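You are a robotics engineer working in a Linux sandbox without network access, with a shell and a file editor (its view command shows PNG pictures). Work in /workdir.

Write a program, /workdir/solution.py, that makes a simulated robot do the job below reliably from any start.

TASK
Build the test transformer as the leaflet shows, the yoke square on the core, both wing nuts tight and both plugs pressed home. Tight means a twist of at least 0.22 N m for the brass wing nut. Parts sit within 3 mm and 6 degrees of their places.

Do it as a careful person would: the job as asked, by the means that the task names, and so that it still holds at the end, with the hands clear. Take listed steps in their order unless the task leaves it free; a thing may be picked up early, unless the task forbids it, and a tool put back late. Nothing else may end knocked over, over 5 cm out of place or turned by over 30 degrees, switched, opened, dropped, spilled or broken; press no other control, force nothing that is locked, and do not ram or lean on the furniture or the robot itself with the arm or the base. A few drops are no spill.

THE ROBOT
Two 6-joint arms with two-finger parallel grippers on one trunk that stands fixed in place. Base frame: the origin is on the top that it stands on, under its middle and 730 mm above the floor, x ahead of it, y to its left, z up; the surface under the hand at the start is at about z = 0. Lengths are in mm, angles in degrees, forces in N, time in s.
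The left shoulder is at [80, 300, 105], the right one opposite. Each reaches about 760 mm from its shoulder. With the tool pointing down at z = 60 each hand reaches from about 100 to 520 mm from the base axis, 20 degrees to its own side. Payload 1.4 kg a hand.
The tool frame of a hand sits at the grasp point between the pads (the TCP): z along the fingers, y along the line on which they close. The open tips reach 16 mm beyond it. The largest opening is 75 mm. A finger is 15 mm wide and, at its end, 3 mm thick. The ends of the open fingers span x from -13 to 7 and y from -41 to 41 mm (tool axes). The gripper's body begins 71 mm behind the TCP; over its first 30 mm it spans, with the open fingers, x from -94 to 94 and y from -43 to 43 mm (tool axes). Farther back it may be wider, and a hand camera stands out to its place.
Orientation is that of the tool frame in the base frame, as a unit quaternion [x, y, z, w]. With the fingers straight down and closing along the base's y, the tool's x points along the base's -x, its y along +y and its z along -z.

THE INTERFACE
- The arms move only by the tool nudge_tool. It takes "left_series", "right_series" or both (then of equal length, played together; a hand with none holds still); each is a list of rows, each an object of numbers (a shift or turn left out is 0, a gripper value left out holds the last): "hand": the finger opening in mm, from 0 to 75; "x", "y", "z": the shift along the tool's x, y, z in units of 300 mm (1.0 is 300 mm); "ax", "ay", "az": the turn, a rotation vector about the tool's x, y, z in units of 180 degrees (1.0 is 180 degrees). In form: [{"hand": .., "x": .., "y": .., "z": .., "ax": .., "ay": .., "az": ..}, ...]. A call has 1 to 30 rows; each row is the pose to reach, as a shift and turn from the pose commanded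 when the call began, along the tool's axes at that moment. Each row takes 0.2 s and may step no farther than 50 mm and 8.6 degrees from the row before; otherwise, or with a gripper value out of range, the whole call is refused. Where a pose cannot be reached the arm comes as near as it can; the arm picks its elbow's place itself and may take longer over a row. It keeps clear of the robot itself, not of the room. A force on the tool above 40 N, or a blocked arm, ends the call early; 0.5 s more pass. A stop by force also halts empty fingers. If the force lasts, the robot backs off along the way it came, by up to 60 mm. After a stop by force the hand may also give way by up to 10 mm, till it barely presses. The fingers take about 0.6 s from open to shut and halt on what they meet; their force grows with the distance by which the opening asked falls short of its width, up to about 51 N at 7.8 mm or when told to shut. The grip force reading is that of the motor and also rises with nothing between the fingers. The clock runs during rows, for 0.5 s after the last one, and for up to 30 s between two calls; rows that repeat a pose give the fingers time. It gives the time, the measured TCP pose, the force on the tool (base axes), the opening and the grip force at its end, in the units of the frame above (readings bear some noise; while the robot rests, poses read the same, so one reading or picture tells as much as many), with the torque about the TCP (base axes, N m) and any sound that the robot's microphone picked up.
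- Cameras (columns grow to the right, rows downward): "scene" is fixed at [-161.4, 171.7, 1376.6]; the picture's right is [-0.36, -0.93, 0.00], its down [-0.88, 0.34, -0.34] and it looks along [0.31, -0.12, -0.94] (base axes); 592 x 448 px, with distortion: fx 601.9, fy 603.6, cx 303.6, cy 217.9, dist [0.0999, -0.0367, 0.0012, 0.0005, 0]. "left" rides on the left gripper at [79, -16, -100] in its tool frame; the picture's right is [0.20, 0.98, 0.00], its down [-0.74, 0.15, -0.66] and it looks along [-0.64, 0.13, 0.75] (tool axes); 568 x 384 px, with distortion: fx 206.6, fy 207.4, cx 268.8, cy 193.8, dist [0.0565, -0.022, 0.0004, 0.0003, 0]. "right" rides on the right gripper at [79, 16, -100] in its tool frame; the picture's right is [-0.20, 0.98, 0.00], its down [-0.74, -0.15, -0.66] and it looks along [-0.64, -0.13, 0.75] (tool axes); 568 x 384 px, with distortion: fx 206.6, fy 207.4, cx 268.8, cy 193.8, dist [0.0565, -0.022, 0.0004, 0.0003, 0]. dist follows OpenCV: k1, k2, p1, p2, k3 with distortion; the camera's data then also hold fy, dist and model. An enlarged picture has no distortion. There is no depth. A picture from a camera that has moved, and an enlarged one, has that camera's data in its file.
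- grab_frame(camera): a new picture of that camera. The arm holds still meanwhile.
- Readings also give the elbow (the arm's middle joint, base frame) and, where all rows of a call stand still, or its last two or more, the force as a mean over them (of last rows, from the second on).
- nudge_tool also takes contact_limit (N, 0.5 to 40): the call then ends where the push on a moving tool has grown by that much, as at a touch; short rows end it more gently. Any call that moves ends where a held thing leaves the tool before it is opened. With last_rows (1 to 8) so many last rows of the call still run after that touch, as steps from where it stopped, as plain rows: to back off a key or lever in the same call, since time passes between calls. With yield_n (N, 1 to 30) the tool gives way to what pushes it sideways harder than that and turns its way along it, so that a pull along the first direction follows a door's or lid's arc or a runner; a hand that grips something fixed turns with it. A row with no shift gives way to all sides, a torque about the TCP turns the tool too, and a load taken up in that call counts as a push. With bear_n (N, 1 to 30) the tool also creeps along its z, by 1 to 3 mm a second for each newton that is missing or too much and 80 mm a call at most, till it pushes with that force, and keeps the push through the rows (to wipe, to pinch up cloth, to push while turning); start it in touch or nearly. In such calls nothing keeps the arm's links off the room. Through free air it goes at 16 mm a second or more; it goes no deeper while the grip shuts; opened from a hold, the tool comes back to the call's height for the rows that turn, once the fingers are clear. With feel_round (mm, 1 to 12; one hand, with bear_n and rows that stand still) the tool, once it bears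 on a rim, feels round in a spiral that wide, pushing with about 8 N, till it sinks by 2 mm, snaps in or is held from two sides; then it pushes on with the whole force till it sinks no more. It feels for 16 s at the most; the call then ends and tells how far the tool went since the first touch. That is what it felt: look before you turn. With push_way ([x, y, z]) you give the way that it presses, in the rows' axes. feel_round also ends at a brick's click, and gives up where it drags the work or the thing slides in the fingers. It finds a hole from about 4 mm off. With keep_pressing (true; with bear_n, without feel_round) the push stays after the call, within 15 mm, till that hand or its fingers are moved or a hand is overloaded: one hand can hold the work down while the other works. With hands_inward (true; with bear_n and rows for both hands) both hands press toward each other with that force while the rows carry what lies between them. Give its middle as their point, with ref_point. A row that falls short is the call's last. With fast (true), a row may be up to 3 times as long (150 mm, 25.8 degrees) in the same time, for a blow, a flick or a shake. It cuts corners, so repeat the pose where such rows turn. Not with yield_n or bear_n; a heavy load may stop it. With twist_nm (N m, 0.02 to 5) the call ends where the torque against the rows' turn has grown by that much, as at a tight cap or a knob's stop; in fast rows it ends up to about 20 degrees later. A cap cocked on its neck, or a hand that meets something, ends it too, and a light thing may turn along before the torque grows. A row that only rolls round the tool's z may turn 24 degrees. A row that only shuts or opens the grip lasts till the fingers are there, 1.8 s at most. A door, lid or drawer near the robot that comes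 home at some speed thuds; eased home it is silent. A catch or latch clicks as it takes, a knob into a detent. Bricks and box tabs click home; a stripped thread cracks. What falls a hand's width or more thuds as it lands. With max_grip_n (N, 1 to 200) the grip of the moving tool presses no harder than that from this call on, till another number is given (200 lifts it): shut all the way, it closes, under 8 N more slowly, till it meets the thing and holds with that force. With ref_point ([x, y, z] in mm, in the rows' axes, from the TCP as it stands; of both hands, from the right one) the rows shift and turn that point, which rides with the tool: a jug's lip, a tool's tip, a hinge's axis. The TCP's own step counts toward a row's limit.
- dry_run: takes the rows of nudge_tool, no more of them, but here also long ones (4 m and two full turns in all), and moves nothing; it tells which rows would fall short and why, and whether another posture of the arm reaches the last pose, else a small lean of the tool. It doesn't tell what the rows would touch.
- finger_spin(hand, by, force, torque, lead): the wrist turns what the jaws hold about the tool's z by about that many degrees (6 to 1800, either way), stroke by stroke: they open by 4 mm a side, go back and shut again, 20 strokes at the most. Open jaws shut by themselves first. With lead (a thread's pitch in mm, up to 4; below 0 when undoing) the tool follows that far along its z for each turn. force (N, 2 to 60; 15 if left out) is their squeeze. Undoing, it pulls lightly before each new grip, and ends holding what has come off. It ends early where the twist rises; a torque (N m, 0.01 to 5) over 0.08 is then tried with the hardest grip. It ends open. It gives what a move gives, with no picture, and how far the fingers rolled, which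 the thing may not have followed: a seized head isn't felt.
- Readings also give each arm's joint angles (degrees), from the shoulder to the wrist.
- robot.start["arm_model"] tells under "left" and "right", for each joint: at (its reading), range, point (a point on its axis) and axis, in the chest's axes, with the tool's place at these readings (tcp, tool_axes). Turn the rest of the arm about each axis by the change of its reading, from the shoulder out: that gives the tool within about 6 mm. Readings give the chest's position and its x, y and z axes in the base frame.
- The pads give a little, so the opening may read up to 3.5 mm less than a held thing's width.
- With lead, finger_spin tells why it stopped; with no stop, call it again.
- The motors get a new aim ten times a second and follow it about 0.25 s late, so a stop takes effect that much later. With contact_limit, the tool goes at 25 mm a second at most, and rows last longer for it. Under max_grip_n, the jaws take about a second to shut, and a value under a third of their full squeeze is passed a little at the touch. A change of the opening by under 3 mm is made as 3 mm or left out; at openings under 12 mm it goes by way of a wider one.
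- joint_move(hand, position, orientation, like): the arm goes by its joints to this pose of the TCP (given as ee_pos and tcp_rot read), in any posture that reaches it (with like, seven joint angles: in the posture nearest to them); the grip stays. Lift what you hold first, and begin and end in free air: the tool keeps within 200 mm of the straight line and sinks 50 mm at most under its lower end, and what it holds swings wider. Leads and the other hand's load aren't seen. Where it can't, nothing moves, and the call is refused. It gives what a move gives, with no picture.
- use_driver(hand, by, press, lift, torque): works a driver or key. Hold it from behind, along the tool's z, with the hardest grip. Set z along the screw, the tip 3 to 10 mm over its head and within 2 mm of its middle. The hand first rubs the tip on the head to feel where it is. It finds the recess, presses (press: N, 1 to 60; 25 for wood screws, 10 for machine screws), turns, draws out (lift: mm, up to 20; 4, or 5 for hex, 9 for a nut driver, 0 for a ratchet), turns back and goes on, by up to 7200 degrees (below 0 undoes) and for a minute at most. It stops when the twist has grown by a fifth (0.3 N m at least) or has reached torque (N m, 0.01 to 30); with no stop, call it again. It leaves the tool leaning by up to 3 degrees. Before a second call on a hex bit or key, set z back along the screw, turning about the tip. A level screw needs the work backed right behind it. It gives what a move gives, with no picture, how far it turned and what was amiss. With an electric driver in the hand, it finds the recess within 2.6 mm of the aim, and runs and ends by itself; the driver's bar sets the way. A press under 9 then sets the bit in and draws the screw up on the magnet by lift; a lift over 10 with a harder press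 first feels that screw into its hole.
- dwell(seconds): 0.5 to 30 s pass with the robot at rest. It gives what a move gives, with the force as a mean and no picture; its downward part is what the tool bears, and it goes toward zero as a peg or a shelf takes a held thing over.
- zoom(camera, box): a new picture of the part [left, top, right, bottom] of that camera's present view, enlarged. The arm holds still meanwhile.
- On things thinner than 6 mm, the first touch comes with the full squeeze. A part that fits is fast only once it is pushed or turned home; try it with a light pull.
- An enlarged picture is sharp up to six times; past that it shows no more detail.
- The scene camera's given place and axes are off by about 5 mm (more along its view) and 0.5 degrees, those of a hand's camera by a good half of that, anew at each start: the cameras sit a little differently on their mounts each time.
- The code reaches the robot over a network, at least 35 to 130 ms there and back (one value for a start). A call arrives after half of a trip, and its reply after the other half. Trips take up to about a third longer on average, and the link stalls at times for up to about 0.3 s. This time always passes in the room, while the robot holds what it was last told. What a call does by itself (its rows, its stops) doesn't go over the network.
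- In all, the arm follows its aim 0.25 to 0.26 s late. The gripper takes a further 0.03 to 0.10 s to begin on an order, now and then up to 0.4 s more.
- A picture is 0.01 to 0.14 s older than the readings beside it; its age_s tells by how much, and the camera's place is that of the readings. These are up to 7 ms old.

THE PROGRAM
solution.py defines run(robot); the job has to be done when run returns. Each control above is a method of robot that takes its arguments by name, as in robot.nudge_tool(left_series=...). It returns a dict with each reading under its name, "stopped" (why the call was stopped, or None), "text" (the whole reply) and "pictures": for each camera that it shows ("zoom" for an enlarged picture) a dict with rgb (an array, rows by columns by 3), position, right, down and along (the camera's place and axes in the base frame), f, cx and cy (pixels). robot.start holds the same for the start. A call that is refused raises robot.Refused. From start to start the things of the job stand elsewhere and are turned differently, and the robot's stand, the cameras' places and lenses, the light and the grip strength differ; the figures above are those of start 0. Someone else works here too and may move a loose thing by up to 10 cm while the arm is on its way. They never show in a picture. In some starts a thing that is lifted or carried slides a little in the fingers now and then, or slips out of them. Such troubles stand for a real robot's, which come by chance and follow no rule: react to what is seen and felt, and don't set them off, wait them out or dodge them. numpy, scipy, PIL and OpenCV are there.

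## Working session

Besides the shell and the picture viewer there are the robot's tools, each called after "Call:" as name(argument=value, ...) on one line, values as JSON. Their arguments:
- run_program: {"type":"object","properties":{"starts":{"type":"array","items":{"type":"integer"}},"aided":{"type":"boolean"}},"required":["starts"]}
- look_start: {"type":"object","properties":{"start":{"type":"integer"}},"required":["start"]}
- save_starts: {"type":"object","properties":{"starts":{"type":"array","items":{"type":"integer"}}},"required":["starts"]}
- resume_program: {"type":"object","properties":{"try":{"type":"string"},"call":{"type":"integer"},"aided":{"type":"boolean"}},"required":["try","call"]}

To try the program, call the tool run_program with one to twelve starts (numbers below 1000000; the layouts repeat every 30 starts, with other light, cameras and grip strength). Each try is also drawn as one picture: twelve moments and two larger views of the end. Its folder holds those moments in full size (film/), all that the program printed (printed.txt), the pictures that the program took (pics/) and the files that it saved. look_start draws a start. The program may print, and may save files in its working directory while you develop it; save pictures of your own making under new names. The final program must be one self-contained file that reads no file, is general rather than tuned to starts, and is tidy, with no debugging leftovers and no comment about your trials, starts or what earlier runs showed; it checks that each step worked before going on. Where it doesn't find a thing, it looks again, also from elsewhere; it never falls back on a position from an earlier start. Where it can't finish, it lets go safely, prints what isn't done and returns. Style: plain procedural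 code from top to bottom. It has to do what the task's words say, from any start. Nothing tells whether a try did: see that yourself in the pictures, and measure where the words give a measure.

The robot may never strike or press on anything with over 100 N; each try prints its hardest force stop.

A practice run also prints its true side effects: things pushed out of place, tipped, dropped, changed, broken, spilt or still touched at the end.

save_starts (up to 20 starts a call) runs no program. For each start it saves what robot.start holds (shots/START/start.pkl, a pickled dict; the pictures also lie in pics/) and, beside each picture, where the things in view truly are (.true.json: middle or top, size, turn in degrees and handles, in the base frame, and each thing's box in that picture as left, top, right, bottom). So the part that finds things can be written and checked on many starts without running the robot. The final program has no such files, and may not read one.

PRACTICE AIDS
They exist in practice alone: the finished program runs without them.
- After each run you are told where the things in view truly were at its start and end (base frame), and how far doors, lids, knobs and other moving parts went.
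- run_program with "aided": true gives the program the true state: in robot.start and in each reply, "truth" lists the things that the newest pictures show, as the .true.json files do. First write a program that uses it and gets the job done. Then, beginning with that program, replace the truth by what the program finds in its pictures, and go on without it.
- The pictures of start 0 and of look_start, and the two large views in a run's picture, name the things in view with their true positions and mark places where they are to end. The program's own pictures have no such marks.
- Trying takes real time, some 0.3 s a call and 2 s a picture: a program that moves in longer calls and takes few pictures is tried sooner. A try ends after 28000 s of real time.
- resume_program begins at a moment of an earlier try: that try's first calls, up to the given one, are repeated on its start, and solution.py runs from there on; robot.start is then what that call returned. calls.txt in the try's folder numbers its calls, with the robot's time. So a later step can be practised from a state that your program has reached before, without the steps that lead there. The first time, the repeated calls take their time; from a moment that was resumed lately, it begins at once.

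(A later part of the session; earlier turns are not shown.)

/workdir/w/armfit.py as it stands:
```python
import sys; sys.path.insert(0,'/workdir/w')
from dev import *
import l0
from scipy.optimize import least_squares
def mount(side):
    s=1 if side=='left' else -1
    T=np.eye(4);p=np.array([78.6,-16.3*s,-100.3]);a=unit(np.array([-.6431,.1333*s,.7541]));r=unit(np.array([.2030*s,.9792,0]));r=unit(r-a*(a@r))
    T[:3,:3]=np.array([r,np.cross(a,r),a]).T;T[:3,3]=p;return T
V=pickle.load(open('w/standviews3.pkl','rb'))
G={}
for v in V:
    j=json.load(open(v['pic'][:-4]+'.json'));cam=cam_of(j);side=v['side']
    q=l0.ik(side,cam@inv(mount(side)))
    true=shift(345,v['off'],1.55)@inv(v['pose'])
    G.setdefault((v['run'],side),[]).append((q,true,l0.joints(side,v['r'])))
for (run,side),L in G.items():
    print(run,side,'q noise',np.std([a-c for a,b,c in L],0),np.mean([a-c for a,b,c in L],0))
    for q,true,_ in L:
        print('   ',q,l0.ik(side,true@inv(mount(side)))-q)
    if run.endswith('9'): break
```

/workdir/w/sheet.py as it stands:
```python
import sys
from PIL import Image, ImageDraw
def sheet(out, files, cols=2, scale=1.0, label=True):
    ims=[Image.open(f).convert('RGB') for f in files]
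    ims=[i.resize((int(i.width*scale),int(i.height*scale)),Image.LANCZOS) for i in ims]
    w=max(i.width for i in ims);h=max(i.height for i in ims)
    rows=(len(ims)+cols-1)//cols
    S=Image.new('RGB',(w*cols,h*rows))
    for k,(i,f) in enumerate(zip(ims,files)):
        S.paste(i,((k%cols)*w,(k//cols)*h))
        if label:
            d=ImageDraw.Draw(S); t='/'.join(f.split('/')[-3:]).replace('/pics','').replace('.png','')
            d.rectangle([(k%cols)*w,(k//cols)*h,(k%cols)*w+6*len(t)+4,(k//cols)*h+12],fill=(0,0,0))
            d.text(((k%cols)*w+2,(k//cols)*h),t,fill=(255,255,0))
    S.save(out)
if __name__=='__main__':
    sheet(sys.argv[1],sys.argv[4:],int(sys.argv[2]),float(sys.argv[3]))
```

```bash
cd /workdir && cat src/20_fit.py && cat w/base0.py w/kin.py
```

```text
# ---------------------------------------------------------------- fitting models to pictures

def to_pixels(picture, points):
    """Where points of the camera's frame show in an enlarged picture."""
    return points[..., :2] / np.maximum(points[..., 2:], 1.0) * picture["f"] + picture["middle"]


def in_picture(picture, pixels, rim=3):
    height, width = picture["image"].shape[:2]
    return (pixels > rim).all(-1) & (pixels < (width - 1 - rim, height - 1 - rim)).all(-1)


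def sample(image, pixels):
    flat = pixels.reshape(len(pixels), -1, 2).astype(np.float32)
    values = cv2.remap(image, flat, None, cv2.INTER_LINEAR, borderMode=cv2.BORDER_REPLICATE)
    return values.reshape(pixels.shape[:-1] + image.shape[2:])


def hidden(points, screens):
    """Which points of the camera's frame lie behind a solid of screens: (model, pose, growth)."""
    behind = np.zeros(len(points), bool)
    rays, depth = unit(points), norm(points)
    for shape, pose, growth in screens:
        eye = inv(pose)[:3, 3]
        for faces, centre, radius in zip(shape["faces"], apply(pose, shape["balls"][:, :3]), shape["balls"][:, 3]):
            along, reach = rays @ centre, radius + 2 * max(growth, 0)
            near = np.flatnonzero(~behind & (centre @ centre - along ** 2 < reach ** 2) & (depth > along - reach))
            if len(near):
                height = faces[:, :3] @ eye + faces[:, 3] - growth
                slope = points[near] @ (pose[:3, :3] @ faces[:, :3].T)
                cross = -height / np.where(np.abs(slope) < 1e-9, 1e-9, slope)
                enter = np.where(slope < 0, cross, 0).max(1)
                behind[near] = enter < np.minimum(np.where(slope >= 0, cross, 1).min(1), 1)
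    return behind


def seen_edges(shape, pose, picture, screens, gap=5.0, most=500):
    """The samples of a model's edges that show in the picture, about gap pixels apart."""
    edges = shape["edges"]
    sight = inv(pose)[:3, 3] - edges[:, :3]
    front1, front2 = (sight * edges[:, 6:9]).sum(1) >= 0, (sight * edges[:, 9:12]).sum(1) >= 0
    edges = edges[np.where(edges[:, 13] > 0, front1 | front2, front1 != front2)]
    points = apply(pose, edges[:, :3])
    pixels = to_pixels(picture, points)
    length = norm(to_pixels(picture, points + edges[:, 3:6] @ pose[:3, :3].T) - pixels) * edges[:, 12]
    length *= in_picture(picture, pixels) & (points[:, 2] > 10)
    steps = np.floor(np.cumsum(length) / max(gap, length.sum() / (1.5 * most)))
    keep = np.flatnonzero(np.diff(steps, prepend=0) > 0)
    return edges[keep[~hidden(points[keep], [(shape, pose, -0.12), *screens])]]


def project_edges(edges, pose, picture):
    """The samples' pixels and the normals of the edges there."""
    points = apply(pose, edges[:, :3])
    pixels = to_pixels(picture, points)
    way = unit(to_pixels(picture, points + 0.1 * edges[:, 3:6] @ pose[:3, :3].T) - pixels)
    return pixels, way[:, ::-1] * (-1, 1)


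def find_steps(picture, pixels, normals, reach):
    """The three clearest steps in colour across each sample: their offsets and their weights."""
    offsets = np.arange(-reach - 2, reach + 3, dtype=float)
    line = pixels[:, None] + offsets[:, None] * normals[:, None]
    sideways = normals[:, None, ::-1] * (-1.5, 1.5)
    profile = sum(sample(picture["image"], line + k * sideways) for k in (-1, 0, 1)) / 3
    step = norm(profile[:, 2:] - profile[:, :-2]) / 2
    a, b, c = step[:, :-2], step[:, 1:-1], step[:, 2:]
    peak = np.where((b >= a) & (b > c) & (b > picture["grain"]), b, 0)
    place = offsets[2:-2] + 0.5 * (a - c) / np.minimum(a - 2 * b + c, -1e-6)
    best = np.argsort(-peak, axis=1)[:, :3]
    peak, place = np.take_along_axis(peak, best, 1), np.take_along_axis(place, best, 1)
    return np.where(peak > 0, place, 1e3), peak / (peak + 3 * picture["grain"]) * np.sqrt(peak / (peak[:, :1] + 1e-6))


def edge_jacobian(edges, pose, picture, normals):
    """How the samples move across their edges as the model shifts and turns in its own frame."""
    points = apply(pose, edges[:, :3])
    slope = np.c_[normals, -(normals * points[:, :2]).sum(1) / points[:, 2]] * (picture["f"] / points[:, 2:])
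    slope = slope @ pose[:3, :3]
    return np.c_[slope, np.radians(np.cross(edges[:, :3], slope))]


def refine(shape, pose, pictures, screens, doubt, reaches=(8, 5, 3, 2), prior=None):
    """Fits the pose of a model in the camera's frame; doubt is the covariance of the prior pose.

    Gives the pose, the share of the visible edges that were met, their number, and what the
    pictures tell about the pose as an information matrix.
    """
    prior, stiffness = pose if prior is None else prior, np.linalg.inv(doubt)
    fit = {"pose": pose, "met": 0.0, "count": 0, "information": np.zeros((6, 6))}
    for reach in reaches:
        views = []
        for picture in pictures:
            edges = seen_edges(shape, pose, picture, screens)
            if len(edges) > 5:
                pixels, normals = project_edges(edges, pose, picture)
                views.append((picture, edges, pixels, normals, *find_steps(picture, pixels, normals, reach)))
        if not views:
            break
        for width in (0.6 * reach, 0.45 * reach, 0.35 * reach, 0.3 * reach):
            rows, misses, weights = [], [], []
            for picture, edges, pixels, normals, place, clear in views:
                miss = place - ((to_pixels(picture, apply(pose, edges[:, :3])) - pixels) * normals).sum(1)[:, None]
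                weight = clear / (1 + (miss / width) ** 2) ** 2
                best = np.arange(len(edges)), weight.argmax(1)
                rows.append(edge_jacobian(edges, pose, picture, normals))
                misses.append(miss[best])
                weights.append(weight[best])
            rows, misses, weights = np.vstack(rows), np.concatenate(misses), np.concatenate(weights)
            information = rows.T @ (rows * weights[:, None]) / max(width, 1.0) ** 2 / 2
            pull = rows.T @ (weights * misses) / max(width, 1.0) ** 2 / 2 + stiffness @ to_six(inv(pose) @ prior)
            pose = pose @ from_six(np.linalg.solve(information + stiffness, pull))
        fit = {"pose": pose, "met": np.mean(np.abs(misses) < 1.0), "count": len(misses), "information": information}
    return fit


def prepare(shot):
    """An enlarged picture, made ready for fitting."""
    image = cv2.GaussianBlur(shot["rgb"].astype(np.float32), (0, 0), 0.8)
    grain = np.median(norm(image[::4, 2::4] - image[::4, :-2:4][:, :image[:, 2::4].shape[1]])) / 2
    return {"image": image, "f": shot["f"], "middle": np.array([shot["cx"], shot["cy"]]), "grain": 1.2 + 1.5 * grain}


import numpy as np, pickle, time
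from scipy.spatial.transform import Rotation as Rot
LOG=[]
S={}
def T_of(p,R):
    T=np.eye(4);T[:3,:3]=R;T[:3,3]=p;return T
def rot(axis,deg):
    v=np.zeros(3);v['xyz'.index(axis)]=np.radians(deg);return Rot.from_rotvec(v).as_matrix()
DOWN=np.diag([-1.,1,-1])
def read(side,r=None):
    r=r or S['r']
    return T_of(r[side+'_ee_pos'],Rot.from_quat(r[side+'_tcp_rot']).as_matrix())
def call(name,**k):
    t=time.time()
    r=getattr(S['robot'],name)(**k)
    if 'left_ee_pos' in r: S['r']=r
    LOG.append((name,k,{a:b for a,b in r.items() if a!='pictures'},{c:{a:b for a,b in p.items() if a!='rgb'} for c,p in r.get('pictures',{}).items()},time.time()-t, {s:S['cmd'][s].copy() for s in S['cmd']}))
    return r
def row(D,hand=None):
    v=Rot.from_matrix(D[:3,:3]).as_rotvec()/np.pi
    d=dict(x=D[0,3]/300,y=D[1,3]/300,z=D[2,3]/300,ax=v[0],ay=v[1],az=v[2])
    if hand is not None: d['hand']=hand
    return {k:float(x) for k,x in d.items()}
def interp(A,B,t):
    v=Rot.from_matrix(A[:3,:3].T@B[:3,:3]).as_rotvec()
    return T_of(A[:3,3]*(1-t)+B[:3,3]*t,A[:3,:3]@Rot.from_rotvec(v*t).as_matrix())
def move(side,B,step=30,hold=1,hand=None,**k):
    A=S['cmd'][side]
    n=int(max(1,np.ceil(np.linalg.norm(B[:3,3]-A[:3,3])/step),np.ceil(np.degrees(Rot.from_matrix(A[:3,:3].T@B[:3,:3]).magnitude())/8)))
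    P=[interp(A,B,(i+1)/n) for i in range(n)]+[B]*hold
    while P:
        part,P=P[:30],P[30:]
        Ai=np.linalg.inv(S['cmd'][side])
        S['cmd'][side]=part[-1]
        r=call('nudge_tool',**{side+'_series':[row(Ai@p,hand) for p in part]},**k)
    return r
def err(side):
    A=S['cmd'][side];B=read(side)
    return np.round(B[:3,3]-A[:3,3],1),np.round(np.degrees(Rot.from_matrix(B[:3,:3]@A[:3,:3].T).as_rotvec()),2)
def jm(side,B,**k):
    S['cmd'][side]=B
    return call('joint_move',hand=side,position=[float(x) for x in B[:3,3]],orientation=[float(x) for x in Rot.from_matrix(B[:3,:3]).as_quat()],**k)
def begin(robot):
    S['robot']=robot;S['r']=robot.start;S['cmd']={s:read(s) for s in('left','right')}
def save():
    pickle.dump(LOG,open('log.pkl','wb'))
BASE={'left':np.array([60.,300,105]),'right':np.array([60.,-300,105])}
SIGN={'left':-1,'right':1}
TOOL0=np.array([[0.,0,1],[0,1,0],[-1,0,0]])
QLO=np.array([-140,-88,-88,-88,-88,-118.]);QHI=np.array([140,118,85,88,88,118.])
def rx(a):
    c,s=np.cos(np.radians(a)),np.sin(np.radians(a));return np.array([[1,0,0],[0,c,-s],[0,s,c]])
def ry(a):
    c,s=np.cos(np.radians(a)),np.sin(np.radians(a));return np.array([[c,0,s],[0,1,0],[-s,0,c]])
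def rz(a):
    c,s=np.cos(np.radians(a)),np.sin(np.radians(a));return np.array([[c,-s,0],[s,c,0],[0,0,1]])
def joints(side,r=None):
    a=(r or S['r'])[side+'_joint angles'];s=SIGN[side]
    return np.array([s*a[0],a[1],a[3]-90,a[4],-s*(a[5]-90),s*a[6]])
def chain(side,q):
    R=rz(q[0]);p=BASE[side].copy();F=[T_of(p,R)]
    for off,turn in (((20,0,0),ry(q[1])),((0,0,264),ry(q[2])),((245,0,60),ry(q[3])),((74,0,0),rz(q[4])),((35.3,0,0),rx(q[5])),((131,0,-44),TOOL0)):
        p=p+R@off;R=R@turn;F.append(T_of(p,R))
    return F
def fk(side,q): return chain(side,q)[-1]
def ik(side,T):
    R6=T[:3,:3]@TOOL0.T
    w=T[:3,3]-R6@(166.3,0,-44)-BASE[side]
    yaw=np.degrees(np.arctan2(w[1],w[0]))
    M=rz(-yaw)@R6
    pitch=np.degrees(np.arctan2(-M[2,0],M[0,0]));sd=np.degrees(np.arcsin(np.clip(M[1,0],-1,1)));roll=np.degrees(np.arctan2(-M[1,2],M[1,1]))
    r=np.hypot(w[0],w[1])-20-74*np.cos(np.radians(pitch));z=w[2]+74*np.sin(np.radians(pitch))
    L=np.hypot(245,60);d=np.hypot(r,z)
    c=(264**2+d*d-L*L)/(2*264*d)
    if abs(c)>1: return None
    sh=np.degrees(np.arctan2(r,z)-np.arccos(c))
    fore=np.degrees(np.arctan2(60,245)-np.arctan2(z-264*np.cos(np.radians(sh)),r-264*np.sin(np.radians(sh))))
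    return np.array([yaw,sh,fore-sh,pitch-fore,sd,roll])
def margin(q): return -99 if q is None else min((q-QLO).min(),(QHI-q).min())
def tool(head,tilt=0,lean=0):
    return rz(head)@ry(-tilt)@rx(lean)@DOWN
def jmove(side,B,step=30,hold=1,hand=None,**k):
    qa=ik(side,S['cmd'][side]);qb=ik(side,B)
    assert margin(qb)>0,(side,qb)
    fine=[fk(side,qa+(qb-qa)*t) for t in np.linspace(0,1,21)]
    n=max(max(np.linalg.norm(b[:3,3]-a[:3,3])/step,np.degrees(Rot.from_matrix(a[:3,:3].T@b[:3,:3]).magnitude())/8) for a,b in zip(fine,fine[1:]))
    n=int(max(1,np.ceil(n*20)))
    P=[fk(side,qa+(qb-qa)*(i+1)/n) for i in range(n)]+[B]*hold
    return play(side,P,hand,**k)
def play(side,P,hand=None,**k):
    while P:
        part,P=P[:30],P[30:]
        Ai=np.linalg.inv(S['cmd'][side])
        S['cmd'][side]=part[-1]
        r=call('nudge_tool',**{side+'_series':[row(Ai@p,hand) for p in part]},**k)
        if r['stopped']: print('STOPPED',r['stopped'])
    return r
import cv2
def project(pic,P):
    c=(np.atleast_2d(P)-pic['position'])@np.array([pic['right'],pic['down'],pic['along']]).T
    u=c[:,:2]/c[:,2:]
    if 'dist' in pic:
        k1,k2,p1,p2,k3=pic['dist'];r2=(u**2).sum(1,keepdims=True);x,y=u[:,:1],u[:,1:]
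        u=u*(1+k1*r2+k2*r2**2)+np.c_[2*p1*x*y+p2*(r2+2*x*x),p1*(r2+2*y*y)+2*p2*x*y]
    return u*[pic['f'],pic.get('fy',pic['f'])]+[pic['cx'],pic['cy']]
def zoom_at(cam,pic,P,rad):
    u=project(pic,P)[0];d=(np.array(P)-pic['position'])@pic['along']
    h,w=pic['rgb'].shape[:2]
    hh=min(max(rad*pic['f']/d,h/12),h/2-1);ww=hh*w/h
    cx=np.clip(u[0],ww,w-ww);cy=np.clip(u[1],hh,h-hh)
    return call('zoom',camera=cam,box=[int(cx-ww),int(cy-hh),int(cx+ww),int(cy+hh)])
def grab(cam):
    r=call('grab_frame',camera=cam)
    return r['pictures'][cam]
def cam_pic(side):
    T=read(side);s=1 if side=='left' else -1
    R=T[:3,:3]@np.array([[.2*s,.98,0],[-.74,.15*s,-.66],[-.64,.13*s,.75]]).T
    return dict(position=T[:3,3]+T[:3,:3]@[79,-16*s,-100],right=R[:,0],down=R[:,1],along=R[:,2],f=206.6,cx=268.8,cy=193.8,rgb=np.zeros((384,568,1)))
def look(side,P,rad): return zoom_at(side,cam_pic(side),P,rad)
```

```bash
cd /workdir && cat w/dev.py w/fit_parts.py w/armfit2.py w/e2.py
```

```text
import os
os.environ['OMP_NUM_THREADS']=os.environ['OPENBLAS_NUM_THREADS']='1'
import glob,json,pickle,sys
import numpy as np
from PIL import Image
np.set_printoptions(precision=2,suppress=True,linewidth=170)
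for f in sorted(glob.glob('/workdir/src/*.py')): exec(compile(open(f).read(),f,'exec'))
def cam_of(j):
    T=np.eye(4);R=np.array([j['right'],j['down'],j['along']]).T
    u,_,v=np.linalg.svd(R);T[:3,:3]=u@v;T[:3,3]=j['position'];return T
def load(f):
    j=json.load(open(f[:-4]+'.json'));j['rgb']=np.array(Image.open(f).convert('RGB'))
    if 'dist' in j:
        K=np.array([[j['f'],0,j['cx']],[0,j['fy'],j['cy']],[0,0,1]]);K2=K.copy();K2[1,1]=j['f']
        j['rgb']=cv2.undistort(j['rgb'],K,np.array(j['dist']),None,K2)
    p=prepare(j);p['cam']=cam_of(j);p['rgb']=j['rgb'];p['file']=f
    return p
def overlay(pic,items,screens=(),scale=2,gap=4):
    im=cv2.resize(pic['rgb'],None,fx=scale,fy=scale,interpolation=cv2.INTER_CUBIC)
    for k,(shape,pose) in enumerate(items):
        others=[(s,p,-0.12) for j,(s,p) in enumerate(items) if j!=k]
        e=seen_edges(shape,pose,pic,[*screens,*others],gap=gap,most=3000)
        if not len(e): continue
        px,n=project_edges(e,pose,pic)
        pl,cl=find_steps(pic,px,n,2)
        ok=np.abs(pl).min(1)<1
        for u,o in zip(px,ok):
            cv2.circle(im,tuple(((u+.5)*scale*8-4).astype(int)),8,(0,255,0) if o else (255,0,255),-1,cv2.LINE_AA,3)
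    return im
def tile(ims,cols,out):
    h=max(i.shape[0] for i in ims);w=max(i.shape[1] for i in ims)
    S_=np.zeros((h*((len(ims)+cols-1)//cols),w*cols,3),np.uint8)
    for k,i in enumerate(ims): S_[k//cols*h:k//cols*h+i.shape[0],k%cols*w:k%cols*w+i.shape[1]]=i
    Image.fromarray(S_).save(out)
def ray(pic,u,cam=None):
    cam=pic['cam'] if cam is None else cam
    return cam[:3,3],cam[:3,:3]@np.r_[(np.array(u)-pic['middle'])/pic['f'],1]
def on_z(pic,u,z,cam=None):
    o,d=ray(pic,u,cam);return o+d*(z-o[2])/d[2]
def on_axis(pic,u,k,val,cam=None):
    o,d=ray(pic,u,cam);return o+d*(val-o[k])/d[k]
def tcp_of(r,side):
    T=shift(*r[side+'_ee_pos']);T[:3,:3]=Rotation.from_quat(r[side+'_tcp_rot']).as_matrix();return T
def zooms(run):
    L=pickle.load(open(run+'/log.pkl','rb'));last=None;Z=[]
    fs=sorted(glob.glob(run+'/pics/*zoom.png'))
    for e in L:
        if 'left_ee_pos' in e[2]: last=e[2]
        if e[0]=='zoom': Z.append((fs[len(Z)],e[1]['camera'],last))
    return Z
def rough_hand(w):
    B=[]
    for s in(1,-1):
        h=w/2
        B.append(np.array([(6,h,16),(-5,h,16),(6,h+3,16),(-5,h+3,16),(6,h,-60),(6,h+24,-60),(-75,h,-60),(-75,h+24,-60)])*(1,s,1))
    B.append(block((-94,10),(-62,62),(-85,-57)))
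    return model(fill=B)
def fit_dims(build,names,x0,views,rounds=4,verbose=True,fixed=(),reach=3):
    """views: list of dict(pic,pose,screens,doubt). ICP-like joint fit of dims and poses."""
    from scipy.spatial import cKDTree
    x=np.array(x0,float);free=[i for i,n in enumerate(names) if n not in fixed]
    for it in range(rounds):
        m=build(*x);ms=[]
        for i in free:
            y=x.copy();y[i]+=.1;ms.append(build(*y))
        H=np.eye(len(free))*1.;g=np.zeros(len(free))
        mets=[]
        for v in views:
            pic=v['pic'];f=refine(m,v['pose'],[pic],v['screens'],v['doubt'],reaches=(reach+1,reach,2));v['pose']=f['pose'];mets.append(f['met'])
            e=seen_edges(m,v['pose'],pic,v['screens'],gap=3,most=1500)
            if len(e)<10: continue
            px,n=project_edges(e,v['pose'],pic);pl,cl=find_steps(pic,px,n,reach)
            w=cl/(1+(pl/(reach*.4))**2)**2;b=np.arange(len(e)),w.argmax(1);w=w[b];r=np.where(w>1e-4,pl[b],0)
            Jp=edge_jacobian(e,v['pose'],pic,n);Jd=[]
            for m2 in ms:
                E=m2['edges'];key=lambda E:np.c_[E[:,:3],3*np.abs(E[:,3:6]),3*(E[:,6:9]+E[:,9:12])]
                _,k=cKDTree(key(E)).query(key(e));d=E[k,:3]-e[:,:3];d-=E[k,3:6]*(d*E[k,3:6]).sum(1)[:,None]
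                d[norm(d)>.4]=0
                Jd.append((Jp[:,:3]*d).sum(1)/.1)
            Jd=np.array(Jd).T
            A=Jp.T@(Jp*w[:,None])+2*np.linalg.inv(v['doubt']);Bm=Jp.T@(Jd*w[:,None])
            H+=Jd.T@(Jd*w[:,None])-Bm.T@np.linalg.solve(A,Bm);g+=Jd.T@(w*r)-Bm.T@np.linalg.solve(A,Jp.T@(w*r))
        x[free]+=np.linalg.solve(H,g)
        if verbose and it>=rounds-2: print('met %.2f'%np.mean(mets),' '.join('%s=%.2f'%a for a in zip(names,x)))
    print('sd',' '.join('%s=%.2f'%(names[i],s) for i,s in zip(free,np.sqrt(np.diag(np.linalg.inv(H))))))
    return x
def multi(shape,pose,pic,screens,doubt,n=25,seed=0,reaches=(20,12,8,5,3,2)):
    rng=np.random.default_rng(seed);best=None
    for k in range(n):
        p=pose@from_six(rng.multivariate_normal(np.zeros(6),doubt)*(k>0)*.7)
        f=refine(shape,p,[pic],screens,doubt,reaches=reaches,prior=pose)
        if best is None or f['met']>best['met']: best=f
    return best
import sys; sys.path.insert(0,'/workdir/w')
from dev import *
def slab(poly,x): return np.array([(a,y,z) for a in x for y,z in poly],float)
def spacer(o,h,t): return model(**pierced(o,o,(0,t),h))
def plate(x,y,h,t,c): return model(**pierced(x,y,(0,t),h,(-c,c)))
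def yoke(x,y,t): return model([block((-x,x),(-y,y),(0,t))])
def bar(x,y,t,c,r): return model([block((-x,x),(-y,y),(0,t))],hollows=[rod(0,s*c,[(r,t-1),(r,t)]) for s in(1,-1)],spacing=1)
def coil(o,h,H,t,w,rw,tx,ty,ta,tb,sx,sy,r1,r2):
    a=pierced(o,o,(H-t,H),h);b=pierced(o,o,(0,t),h)
    return model([block((-tx,-w),(-ty,ty),(ta,tb))],a['outlines']+b['outlines'],a['hollows']+[rod(-sx,s*sy,[(r,tb-1),(r,tb)]) for s in(1,-1) for r in(r1,r2)],a['fill']+b['fill']+[block((-w,w),(-w,w),(t,H-t-4),rw)],spacing=1)
def nut(R,h,r,t,a,b,c,d,e,f,W,H):
    wing=[(R-1,a),(W-.5,b-.8),(W,b+.6),(W,c),(W-.7,(c+H)/2+.45),(d,H),(e,H),(e-1,H-.6),(R-1,f)]
    return model([rod(0,0,[(R,0),(R,h)],32)]+[slab([(s*y,z) for y,z in wing],(-t,t)) for s in(1,-1)],hollows=[rod(0,0,[(r,0),(r,h)])],spacing=.7)
def bridge(x,y,H,rr,py,pr,L): return model([block((-x,x),(-y,y),(0,H),rr)]+[rod(0,s*py,[(pr,0),(pr,1-L),(pr-.8,-L)],16) for s in(1,-1)],spacing=.8)
def lamp(x,y,H,rr,py,pr,L,r1,h1,rb,zb):
    return model([block((-x,x),(-y,y),(0,H),rr),rod(0,0,[(r1,H),(r1,h1)],16),rod(0,0,[(rb*np.cos(a),zb+rb*np.sin(a)) for a in np.radians([-50,-25,0,25,50,75])],16)]+[rod(0,s*py,[(pr,0),(pr,1-L),(pr-.8,-L)],16) for s in(1,-1)],spacing=.8)
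P={'red coil':(coil,'o h H t w rw tx ty ta tb sx sy r1 r2',[28,27.2,50,2,25,3,44,19,32,50,36,9.5,2.3,3.8],("o","rw","w","H"),(-8,0,25)),
'fibre spacer':(spacer,'o h t',[24,27,8],('o',),(0,0,4)),'insulating plate':(plate,'x y h t c',[24,68,28,6,42],('y',),(0,0,3)),'iron yoke':(yoke,'x y t',[13,55,26],('y',),(0,0,13)),
'clamp bar':(bar,'x y t c r',[11,102,8,90,4],('y',),(0,0,4)),'brass wing nut':(nut,'R h r t a b c d e f W H',[7.5,11,3.2,1.7,1.5,11,17.5,14.5,12,11,17,20],('R',),(0,0,10)),
'bridging plug':(bridge,'x y H rr py pr L',[6.5,16,26,2,9.5,1.9,15],('y',),(0,0,4.5)),'lamp plug':(lamp,'x y H rr py pr L r1 h1 rb zb',[6.5,16,17,2,9.5,2,16,4.5,22,5.5,27.5],('y',),(0,0,8.5))}
if __name__=='__main__':
  hand=rough_hand(75);ims=[]
  for name in sys.argv[1:]:
    build,names,x0,fixed,mid=P[name];m=build(*x0);views=[]
    for s in(0,9,5):
        Z=zooms(f'runs/007_start{s}')[20:]
        th={}
        for cam in('scene','right','left'):
            for t in json.load(open(f'shots/{s}/pics/000_{cam}.true.json'))['things']: th[t['name'],tuple(t['centre'])]=t
        for f,side,r in Z:
            tc=np.array(r[side+'_ee_pos'])
            for (n,c),t in th.items():
                if n.split()[-1]==name.split()[-1] and (n==name or 'coil' in n) and norm(tc[:2]-c[:2])<15:
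                    p=load(f);Tt=inv(p['cam'])@tcp_of(r,side);scr=[(hand,Tt,4)];best=None
                    for flip in((90,-90) if t['tilt']>45 else (0,)):
                        pose=inv(p['cam'])@shift(*c)@turn('z',t['yaw']+90)@turn('y',flip)@shift(*-np.array(mid))
                        D=np.diag([8,8,8]+([6,6,12] if 'nut' in n else [3,3,3]))**2.
                        b=multi(m,pose,p,scr,D,n=40,reaches=(60,40,25,15,8,5,3,2))
                        if best is None or b['met']>best['met']: best=b
                    print(f[5:],'%.2f'%best['met'],end='; ')
                    if best['met']>.25: views.append(dict(pic=p,pose=best['pose'],screens=scr,doubt=D*4))
    print('\n',name);x=fit_dims(build,names.split(),x0,views,rounds=5,fixed=fixed,reach=10,verbose=False);x=fit_dims(build,names.split(),x,views,rounds=5,fixed=fixed)
    m=build(*x);ims+=[overlay(v['pic'],[(m,v['pose'])],v['screens'],1) for v in views[:6 if 'nut' in name else 3]]
  tile(ims,3,'w/a.png')
import io,contextlib,itertools
with contextlib.redirect_stdout(io.StringIO()):
    exec(open('w/armfit.py').read())
def fkE(side,q,E):
    T=shift(*l0.BASE[side])@from_six(E[0])@turn('z',q[0])
    for k,(off,R) in enumerate((((20,0,0),turn('y',q[1])),((0,0,264),turn('y',q[2])),((245,0,60),turn('y',q[3])),((74,0,0),turn('z',q[4])),((35.3,0,0),turn('x',q[5])))):
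        T=T@shift(*off)@from_six(E[k+1])@R
    T0=np.eye(4);T0[:3,:3]=l0.TOOL0
    return T@from_six(E[6])@shift(131,0,-44)@T0@from_six(E[7])
def lin(side,L):
    J=[];r=[]
    for q,true,_ in L:
        T=fkE(side,q,np.zeros((8,6)));r.append(to_six(inv(T)@true@inv(mount(side))))
        J.append(np.array([to_six(inv(T)@fkE(side,q,e.reshape(8,6)*.01))*100 for e in np.eye(48)]).T)
    return np.array(J),np.array(r)
def test(idx,show=False,sig=None):
    out=[]
    for (run,side),L in G.items():
        J,_=JJ[run,side];x=np.zeros(48);W=np.array([1,1,1,4,4,4.])
        for it in range(3):
            r=np.array([to_six(inv(fkE(side,q,x.reshape(8,6)))@true@inv(mount(side))) for q,true,_ in L])
            A=(J[:,:,idx]*W[:,None]).reshape(-1,len(idx));lam=np.eye(len(idx))*.02
            x[idx]+=np.linalg.solve(A.T@A+lam,A.T@(r*W).ravel()-lam@x[idx])
        out.append(r)
        if show: print(run[-6:],side,x[idx],r.std(0))
    return np.sqrt((np.vstack(out)**2).mean(0))
JJ={k:lin(k[1],L) for k,L in G.items()}
if __name__=='__main__':
    jo=[5,10,16,22,29,33];mt=list(range(42,48))
    print('joint+mount',test(sorted(set(jo+mt))))
    for k in range(7): print('mount+frame',k,test(sorted(set(mt+list(range(6*k,6*k+6))))),'+joints',test(sorted(set(jo+mt+list(range(6*k,6*k+6))))))
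    print('all',test(list(range(48))))
def run(robot):
    begin(robot)
    try:
        th={}
        for t in robot.start['truth']: th.setdefault(t['name'],[]).append(t)
        off=np.array(th['clamp bar'][0]['centre'])-[455,270,26]
        C=off+[345,0,60]
        for side in('left','right'):
            s=1 if side=='left' else -1
            jmove(side,T_of([300,s*300,190],tool(0,10)),step=45)
            grab(side)
        for side in('left','right'):
            s=1 if side=='left' else -1
            for p,h,t,l in [((330,110,215),-50,20,0),((330,20,215),-90,20,20),((310,10,215),0,20,-20),((240,20,150),0,10,-10),((240,20,150),0,40,0),((240,80,150),-40,10,0),((240,20,160),-10,5,-15),((330,60,215),-130,10,25),((330,60,215),30,0,-25),((330,110,215),-50,20,0)]:
                B=T_of(off+[p[0],s*p[1],p[2]],tool(s*h,t,s*l))
                if margin(ik(side,B))<1: print('skip',side,p,h,t,l); continue
                jmove(side,B,step=45)
                look(side,C,140)
            jmove(side,T_of([300,s*300,190],tool(0,10)),step=45)
        for name,rad in [('red coil',55),('fibre spacer',45),('insulating plate',65),('iron yoke',55),('clamp bar',90),('brass wing nut',22),('bridging plug',32),('lamp plug',32)]:
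            for t in th.get(name,[])[:2]:
                c=np.array(t['centre']);side='left' if c[1]>off[1] else 'right'
                a=np.degrees(np.arctan2(c[1]-BASE[side][1],c[0]-60))
                for tilt in range(0,40,3):
                    B=T_of([c[0],c[1],100],tool(a,tilt))
                    if margin(ik(side,B))>2: break
                jmove(side,B,step=45); look(side,c,rad)
    finally: save()
```

View /workdir/start0/pics/000_scene.png

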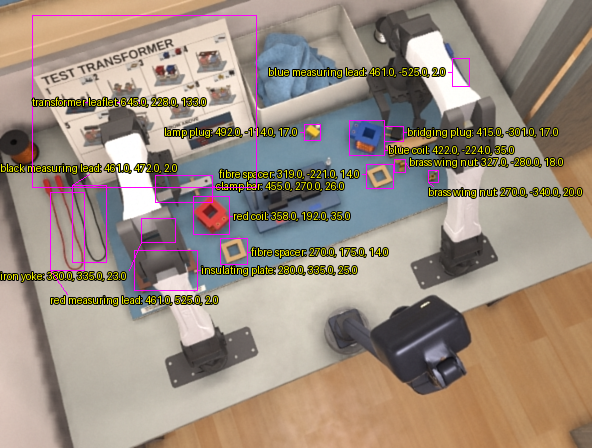

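```bash
cd /workdir && ls runs/004_start0 runs/004_start0/pics runs/007_start0 runs/007_start0/pics runs/006_start0/pics pics; cat w/armfit.py w/fit_stand.py; cat shots/0/pics/000_scene.true.json | head -c 5000
```

```text
pics:

runs/004_start0:
calls.txt
film
film.png
pics
printed.txt
solution.py

runs/004_start0/pics:
000_left.json
000_left.png
000_right.json
000_right.png
000_scene.json
000_scene.png
001_zoom.json
001_zoom.png
002_zoom.json
002_zoom.png
003_zoom.json
003_zoom.png
004_zoom.json
004_zoom.png
005_zoom.json
005_zoom.png
006_zoom.json
006_zoom.png
007_zoom.json
007_zoom.png
008_zoom.json
008_zoom.png
009_zoom.json
009_zoom.png
010_zoom.json
010_zoom.png

runs/006_start0/pics:
000_left.json
000_left.png
000_right.json
000_right.png
000_scene.json
000_scene.png
005_left.json
005_left.png
006_zoom.json
006_zoom.png
049_right.json
049_right.png
050_zoom.json
050_zoom.png
053_right.json
053_right.png
054_zoom.json
054_zoom.png
055_scene.json
055_scene.png
056_zoom.json
056_zoom.png
058_right.json
058_right.png
059_zoom.json
059_zoom.png
060_scene.json
060_scene.png
061_zoom.json
061_zoom.png
063_right.json
063_right.png
064_zoom.json
064_zoom.png
065_scene.json
065_scene.png
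066_zoom.json
066_zoom.png
068_right.json
068_right.png
069_zoom.json
069_zoom.png
070_scene.json
070_scene.png
071_zoom.json
071_zoom.png

runs/007_start0:
calls.txt
film
film.png
log.pkl
pics
printed.txt
solution.py

runs/007_start0/pics:
000_left.json
000_left.png
000_right.json
000_right.png
000_scene.json
000_scene.png
002_left.json
002_left.png
004_right.json
004_right.png
007_zoom.json
007_zoom.png
009_zoom.json
009_zoom.png
012_zoom.json
012_zoom.png
014_zoom.json
014_zoom.png
016_zoom.json
016_zoom.png
019_zoom.json
019_zoom.png
021_zoom.json
021_zoom.png
024_zoom.json
024_zoom.png
026_zoom.json
026_zoom.png
029_zoom.json
029_zoom.png
033_zoom.json
033_zoom.png
035_zoom.json
035_zoom.png
038_zoom.json
038_zoom.png
040_zoom.json
040_zoom.png
042_zoom.json
042_zoom.png
045_zoom.json
045_zoom.png
047_zoom.json
047_zoom.png
050_zoom.json
050_zoom.png
053_zoom.json
053_zoom.png
055_zoom.json
055_zoom.png
059_zoom.json
059_zoom.png
061_zoom.json
061_zoom.png
063_zoom.json
063_zoom.png
066_zoom.json
066_zoom.png
068_zoom.json
068_zoom.png
070_zoom.json
070_zoom.png
072_zoom.json
072_zoom.png
075_zoom.json
075_zoom.png
077_zoom.json
077_zoom.png
079_zoom.json
079_zoom.png
import sys; sys.path.insert(0,'/workdir/w')
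from dev import *
import l0
from scipy.optimize import least_squares
def mount(side):
    s=1 if side=='left' else -1
    T=np.eye(4);p=np.array([78.6,-16.3*s,-100.3]);a=unit(np.array([-.6431,.1333*s,.7541]));r=unit(np.array([.2030*s,.9792,0]));r=unit(r-a*(a@r))
    T[:3,:3]=np.array([r,np.cross(a,r),a]).T;T[:3,3]=p;return T
V=pickle.load(open('w/standviews3.pkl','rb'))
G={}
for v in V:
    j=json.load(open(v['pic'][:-4]+'.json'));cam=cam_of(j);side=v['side']
    q=l0.ik(side,cam@inv(mount(side)))
    true=shift(345,v['off'],1.55)@inv(v['pose'])
    G.setdefault((v['run'],side),[]).append((q,true,l0.joints(side,v['r'])))
for (run,side),L in G.items():
    print(run,side,'q noise',np.std([a-c for a,b,c in L],0),np.mean([a-c for a,b,c in L],0))
    for q,true,_ in L:
        print('   ',q,l0.ik(side,true@inv(mount(side)))-q)
    if run.endswith('9'): break
import sys; sys.path.insert(0,'/workdir/w')
from dev import *
import time
names='py zh zl zb xi xo yi yo zc z0 lx0 lx1 ly0 ly1 li lo hx rb bx by rs zs hr rc zf'.split()
x0=[90,144,118,52,13.5,23,18,66,52,26,42,54,27,57,29,55,13,2.5,60,105,3,168,7,0.01,10]
def build(py,zh,zl,zb,xi,xo,yi,yo,zc,z0,lx0,lx1,ly0,ly1,li,lo,hx,rb,bx,by,rs,zs,hr,rc,zf):
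    B=[block((-bx,bx),(-by,by),(zf,z0),rb),block((-hx,hx),(-li,li),(z0,zb))];O=[]
    for s in(1,-1):
        B+=[block((-hx,hx),(s*li,s*lo),(z0,zl)),rod(0,s*py,[(hr,z0),(hr,zh)],6,0),rod(0,s*py,[(rs,zh),(rs,zs-.8),(rs-.8,zs)],16)]
        B+=[block((t*xi,t*xo),(s*yi,s*yo),(z0,zc)) for t in(1,-1)]
        O.append(block((-lx1,-lx0),(s*ly0,s*ly1),(z0-1,z0+.1)))
    return model(B,O)
if __name__=='__main__':
    m=build(*x0);views=[];hand=rough_hand(75)
    for run,off in[('runs/007_start0',0),('runs/007_start9',0),('runs/007_start5',-50)]:
        for f,side,r in zooms(run)[:20]:
            p=load(f);Tt=inv(p['cam'])@tcp_of(r,side);scr=[(hand,Tt,4)]
            pose=inv(p['cam'])@shift(345,off,0)
            # prior: errors about the wrist
            W=inv(pose)@Tt@shift(-44,0,-100)
            J=np.array([to_six(W@from_six(e*.01)@inv(W))*100 for e in np.eye(6)]).T
            D=J@np.diag([5,5,5,2.5,2.5,2.5])**2@J.T
            t=time.time();b=multi(m,pose,p,scr,D,n=12)
            true=inv(b['pose']@shift(-345,-off,0))@Tt
            print(f[5:],side,'%.2f'%b['met'],b['count'],to_six(inv(tcp_of(r,side))@true),'%.1f'%(time.time()-t))
            views.append(dict(pic=p,pose=b['pose'],screens=scr,doubt=D,met=b['met'],side=side,r=r,off=off,run=run))
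    pickle.dump([{k:(v if k!='pic' else v['file']) for k,v in w.items()} for w in views],open('w/standviews.pkl','wb'))
{"time_s": 0.0, "things": [{"name": "fibre spacer", "centre": [270.0, 175.0, 14.0], "size": [48.0, 48.0, 8.0], "yaw": -90.0, "tilt": 0, "foot_top_z": [10.0, 18.0], "box": [220, 238, 247, 264]}, {"name": "red coil", "centre": [358.0, 192.0, 35.0], "size": [56.0, 72.0, 50.0], "yaw": -65.0, "tilt": 0, "foot_top_z": [10.0, 60.0], "box": [193, 196, 229, 234]}, {"name": "fibre spacer", "centre": [319.0, -221.0, 14.0], "size": [48.0, 48.0, 8.0], "yaw": 92.0, "tilt": 0, "foot_top_z": [10.0, 18.0], "box": [366, 164, 393, 188]}, {"name": "blue coil", "centre": [422.0, -224.0, 35.0], "size": [56.0, 72.0, 50.0], "yaw": 139.0, "tilt": 0, "foot_top_z": [10.0, 60.0], "box": [349, 120, 384, 155]}, {"name": "insulating plate", "centre": [280.0, 335.0, 25.0], "size": [136.0, 48.0, 6.0], "yaw": -90.0, "tilt": 0, "foot_top_z": [22.0, 28.0], "box": [134, 250, 197, 290]}, {"name": "iron yoke", "centre": [380.0, 335.0, 23.0], "size": [110.0, 26.0, 26.0], "yaw": -86.0, "tilt": 0, "foot_top_z": [10.0, 36.0], "box": [141, 218, 175, 242]}, {"name": "clamp bar", "centre": [455.0, 270.0, 26.0], "size": [204.0, 22.0, 8.0], "yaw": -90.0, "tilt": 0, "foot_top_z": [22.0, 30.0], "box": [155, 175, 212, 202]}, {"name": "brass wing nut", "centre": [327.0, -280.0, 18.0], "size": [34.0, 15.0, 20.0], "yaw": 179.0, "tilt": 90, "foot_top_z": [10.0, 25.0], "box": [394, 159, 405, 172]}, {"name": "brass wing nut", "centre": [270.0, -340.0, 20.0], "size": [34.0, 15.0, 20.0], "yaw": -60.0, "tilt": 0, "foot_top_z": [10.0, 30.0], "box": [428, 170, 438, 182]}, {"name": "bridging plug", "centre": [415.0, -301.0, 17.0], "size": [32.0, 13.0, 41.0], "yaw": -35.0, "tilt": 90, "foot_top_z": [10.0, 23.0], "box":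 [384, 126, 403, 141]}, {"name": "lamp plug", "centre": [492.0, -114.0, 17.0], "size": [32.0, 13.0, 49.0], "yaw": 30.0, "tilt": 90, "foot_top_z": [10.0, 23.0], "box": [304, 124, 320, 140]}, {"name": "black measuring lead", "centre": [461.0, 472.0, 2.0], "corners": [[563.0, 458.0, 7.0], [563.0, 486.0, 7.0], [369.0, 483.0, 2.0], [369.0, 462.0, 2.0]], "top_z": 7.0, "box": [72, 185, 106, 262]}, {"name": "yellow measuring lead", "centre": [462.0, -472.0, 2.0], "corners": [[563.0, -486.0, 7.0], [563.0, -458.0, 7.0], [374.0, -460.0, 2.0], [374.0, -482.0, 2.0]], "top_z": 7.0}, {"name": "transformer leaflet", "centre": [645.0, 228.0, 133.0], "size": [420.0, 193.0, 265.0], "yaw": -90.0, "tilt": 0, "foot_top_z": [0.0, 265.0], "box": [32, 15, 256, 187]}, {"name": "red measuring lead", "centre": [461.0, 525.0, 2.0], "corners": [[563.0, 511.0, 7.0], [563.0, 539.0, 7.0], [368.0, 536.0, 2.0], [369.0, 514.0, 2.0]], "top_z": 7.0, "box": [50, 192, 84, 270]}, {"name": "blue measuring lead", "centre": [461.0, -525.0, 2.0], "corners": [[563.0, -539.0, 7.0], [563.0, -511.0, 7.0], [370.0, -515.0, 2.0], [369.0, -536.0, 2.0]], "top_z": 7.0, "box": [452, 58, 469, 86]}]}
```

```bash
cd /workdir && python3 w/sheet.py w/a.png 3 1 runs/004_start0/pics/00[1-9]_zoom.png && python3 w/sheet.py w/b.png 3 1 runs/007_start0/pics/{002_left,004_right,007_zoom,014_zoom,016_zoom,059_zoom,061_zoom,070_zoom,072_zoom,075_zoom,077_zoom,079_zoom}.png
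```

```text
(no output)
```

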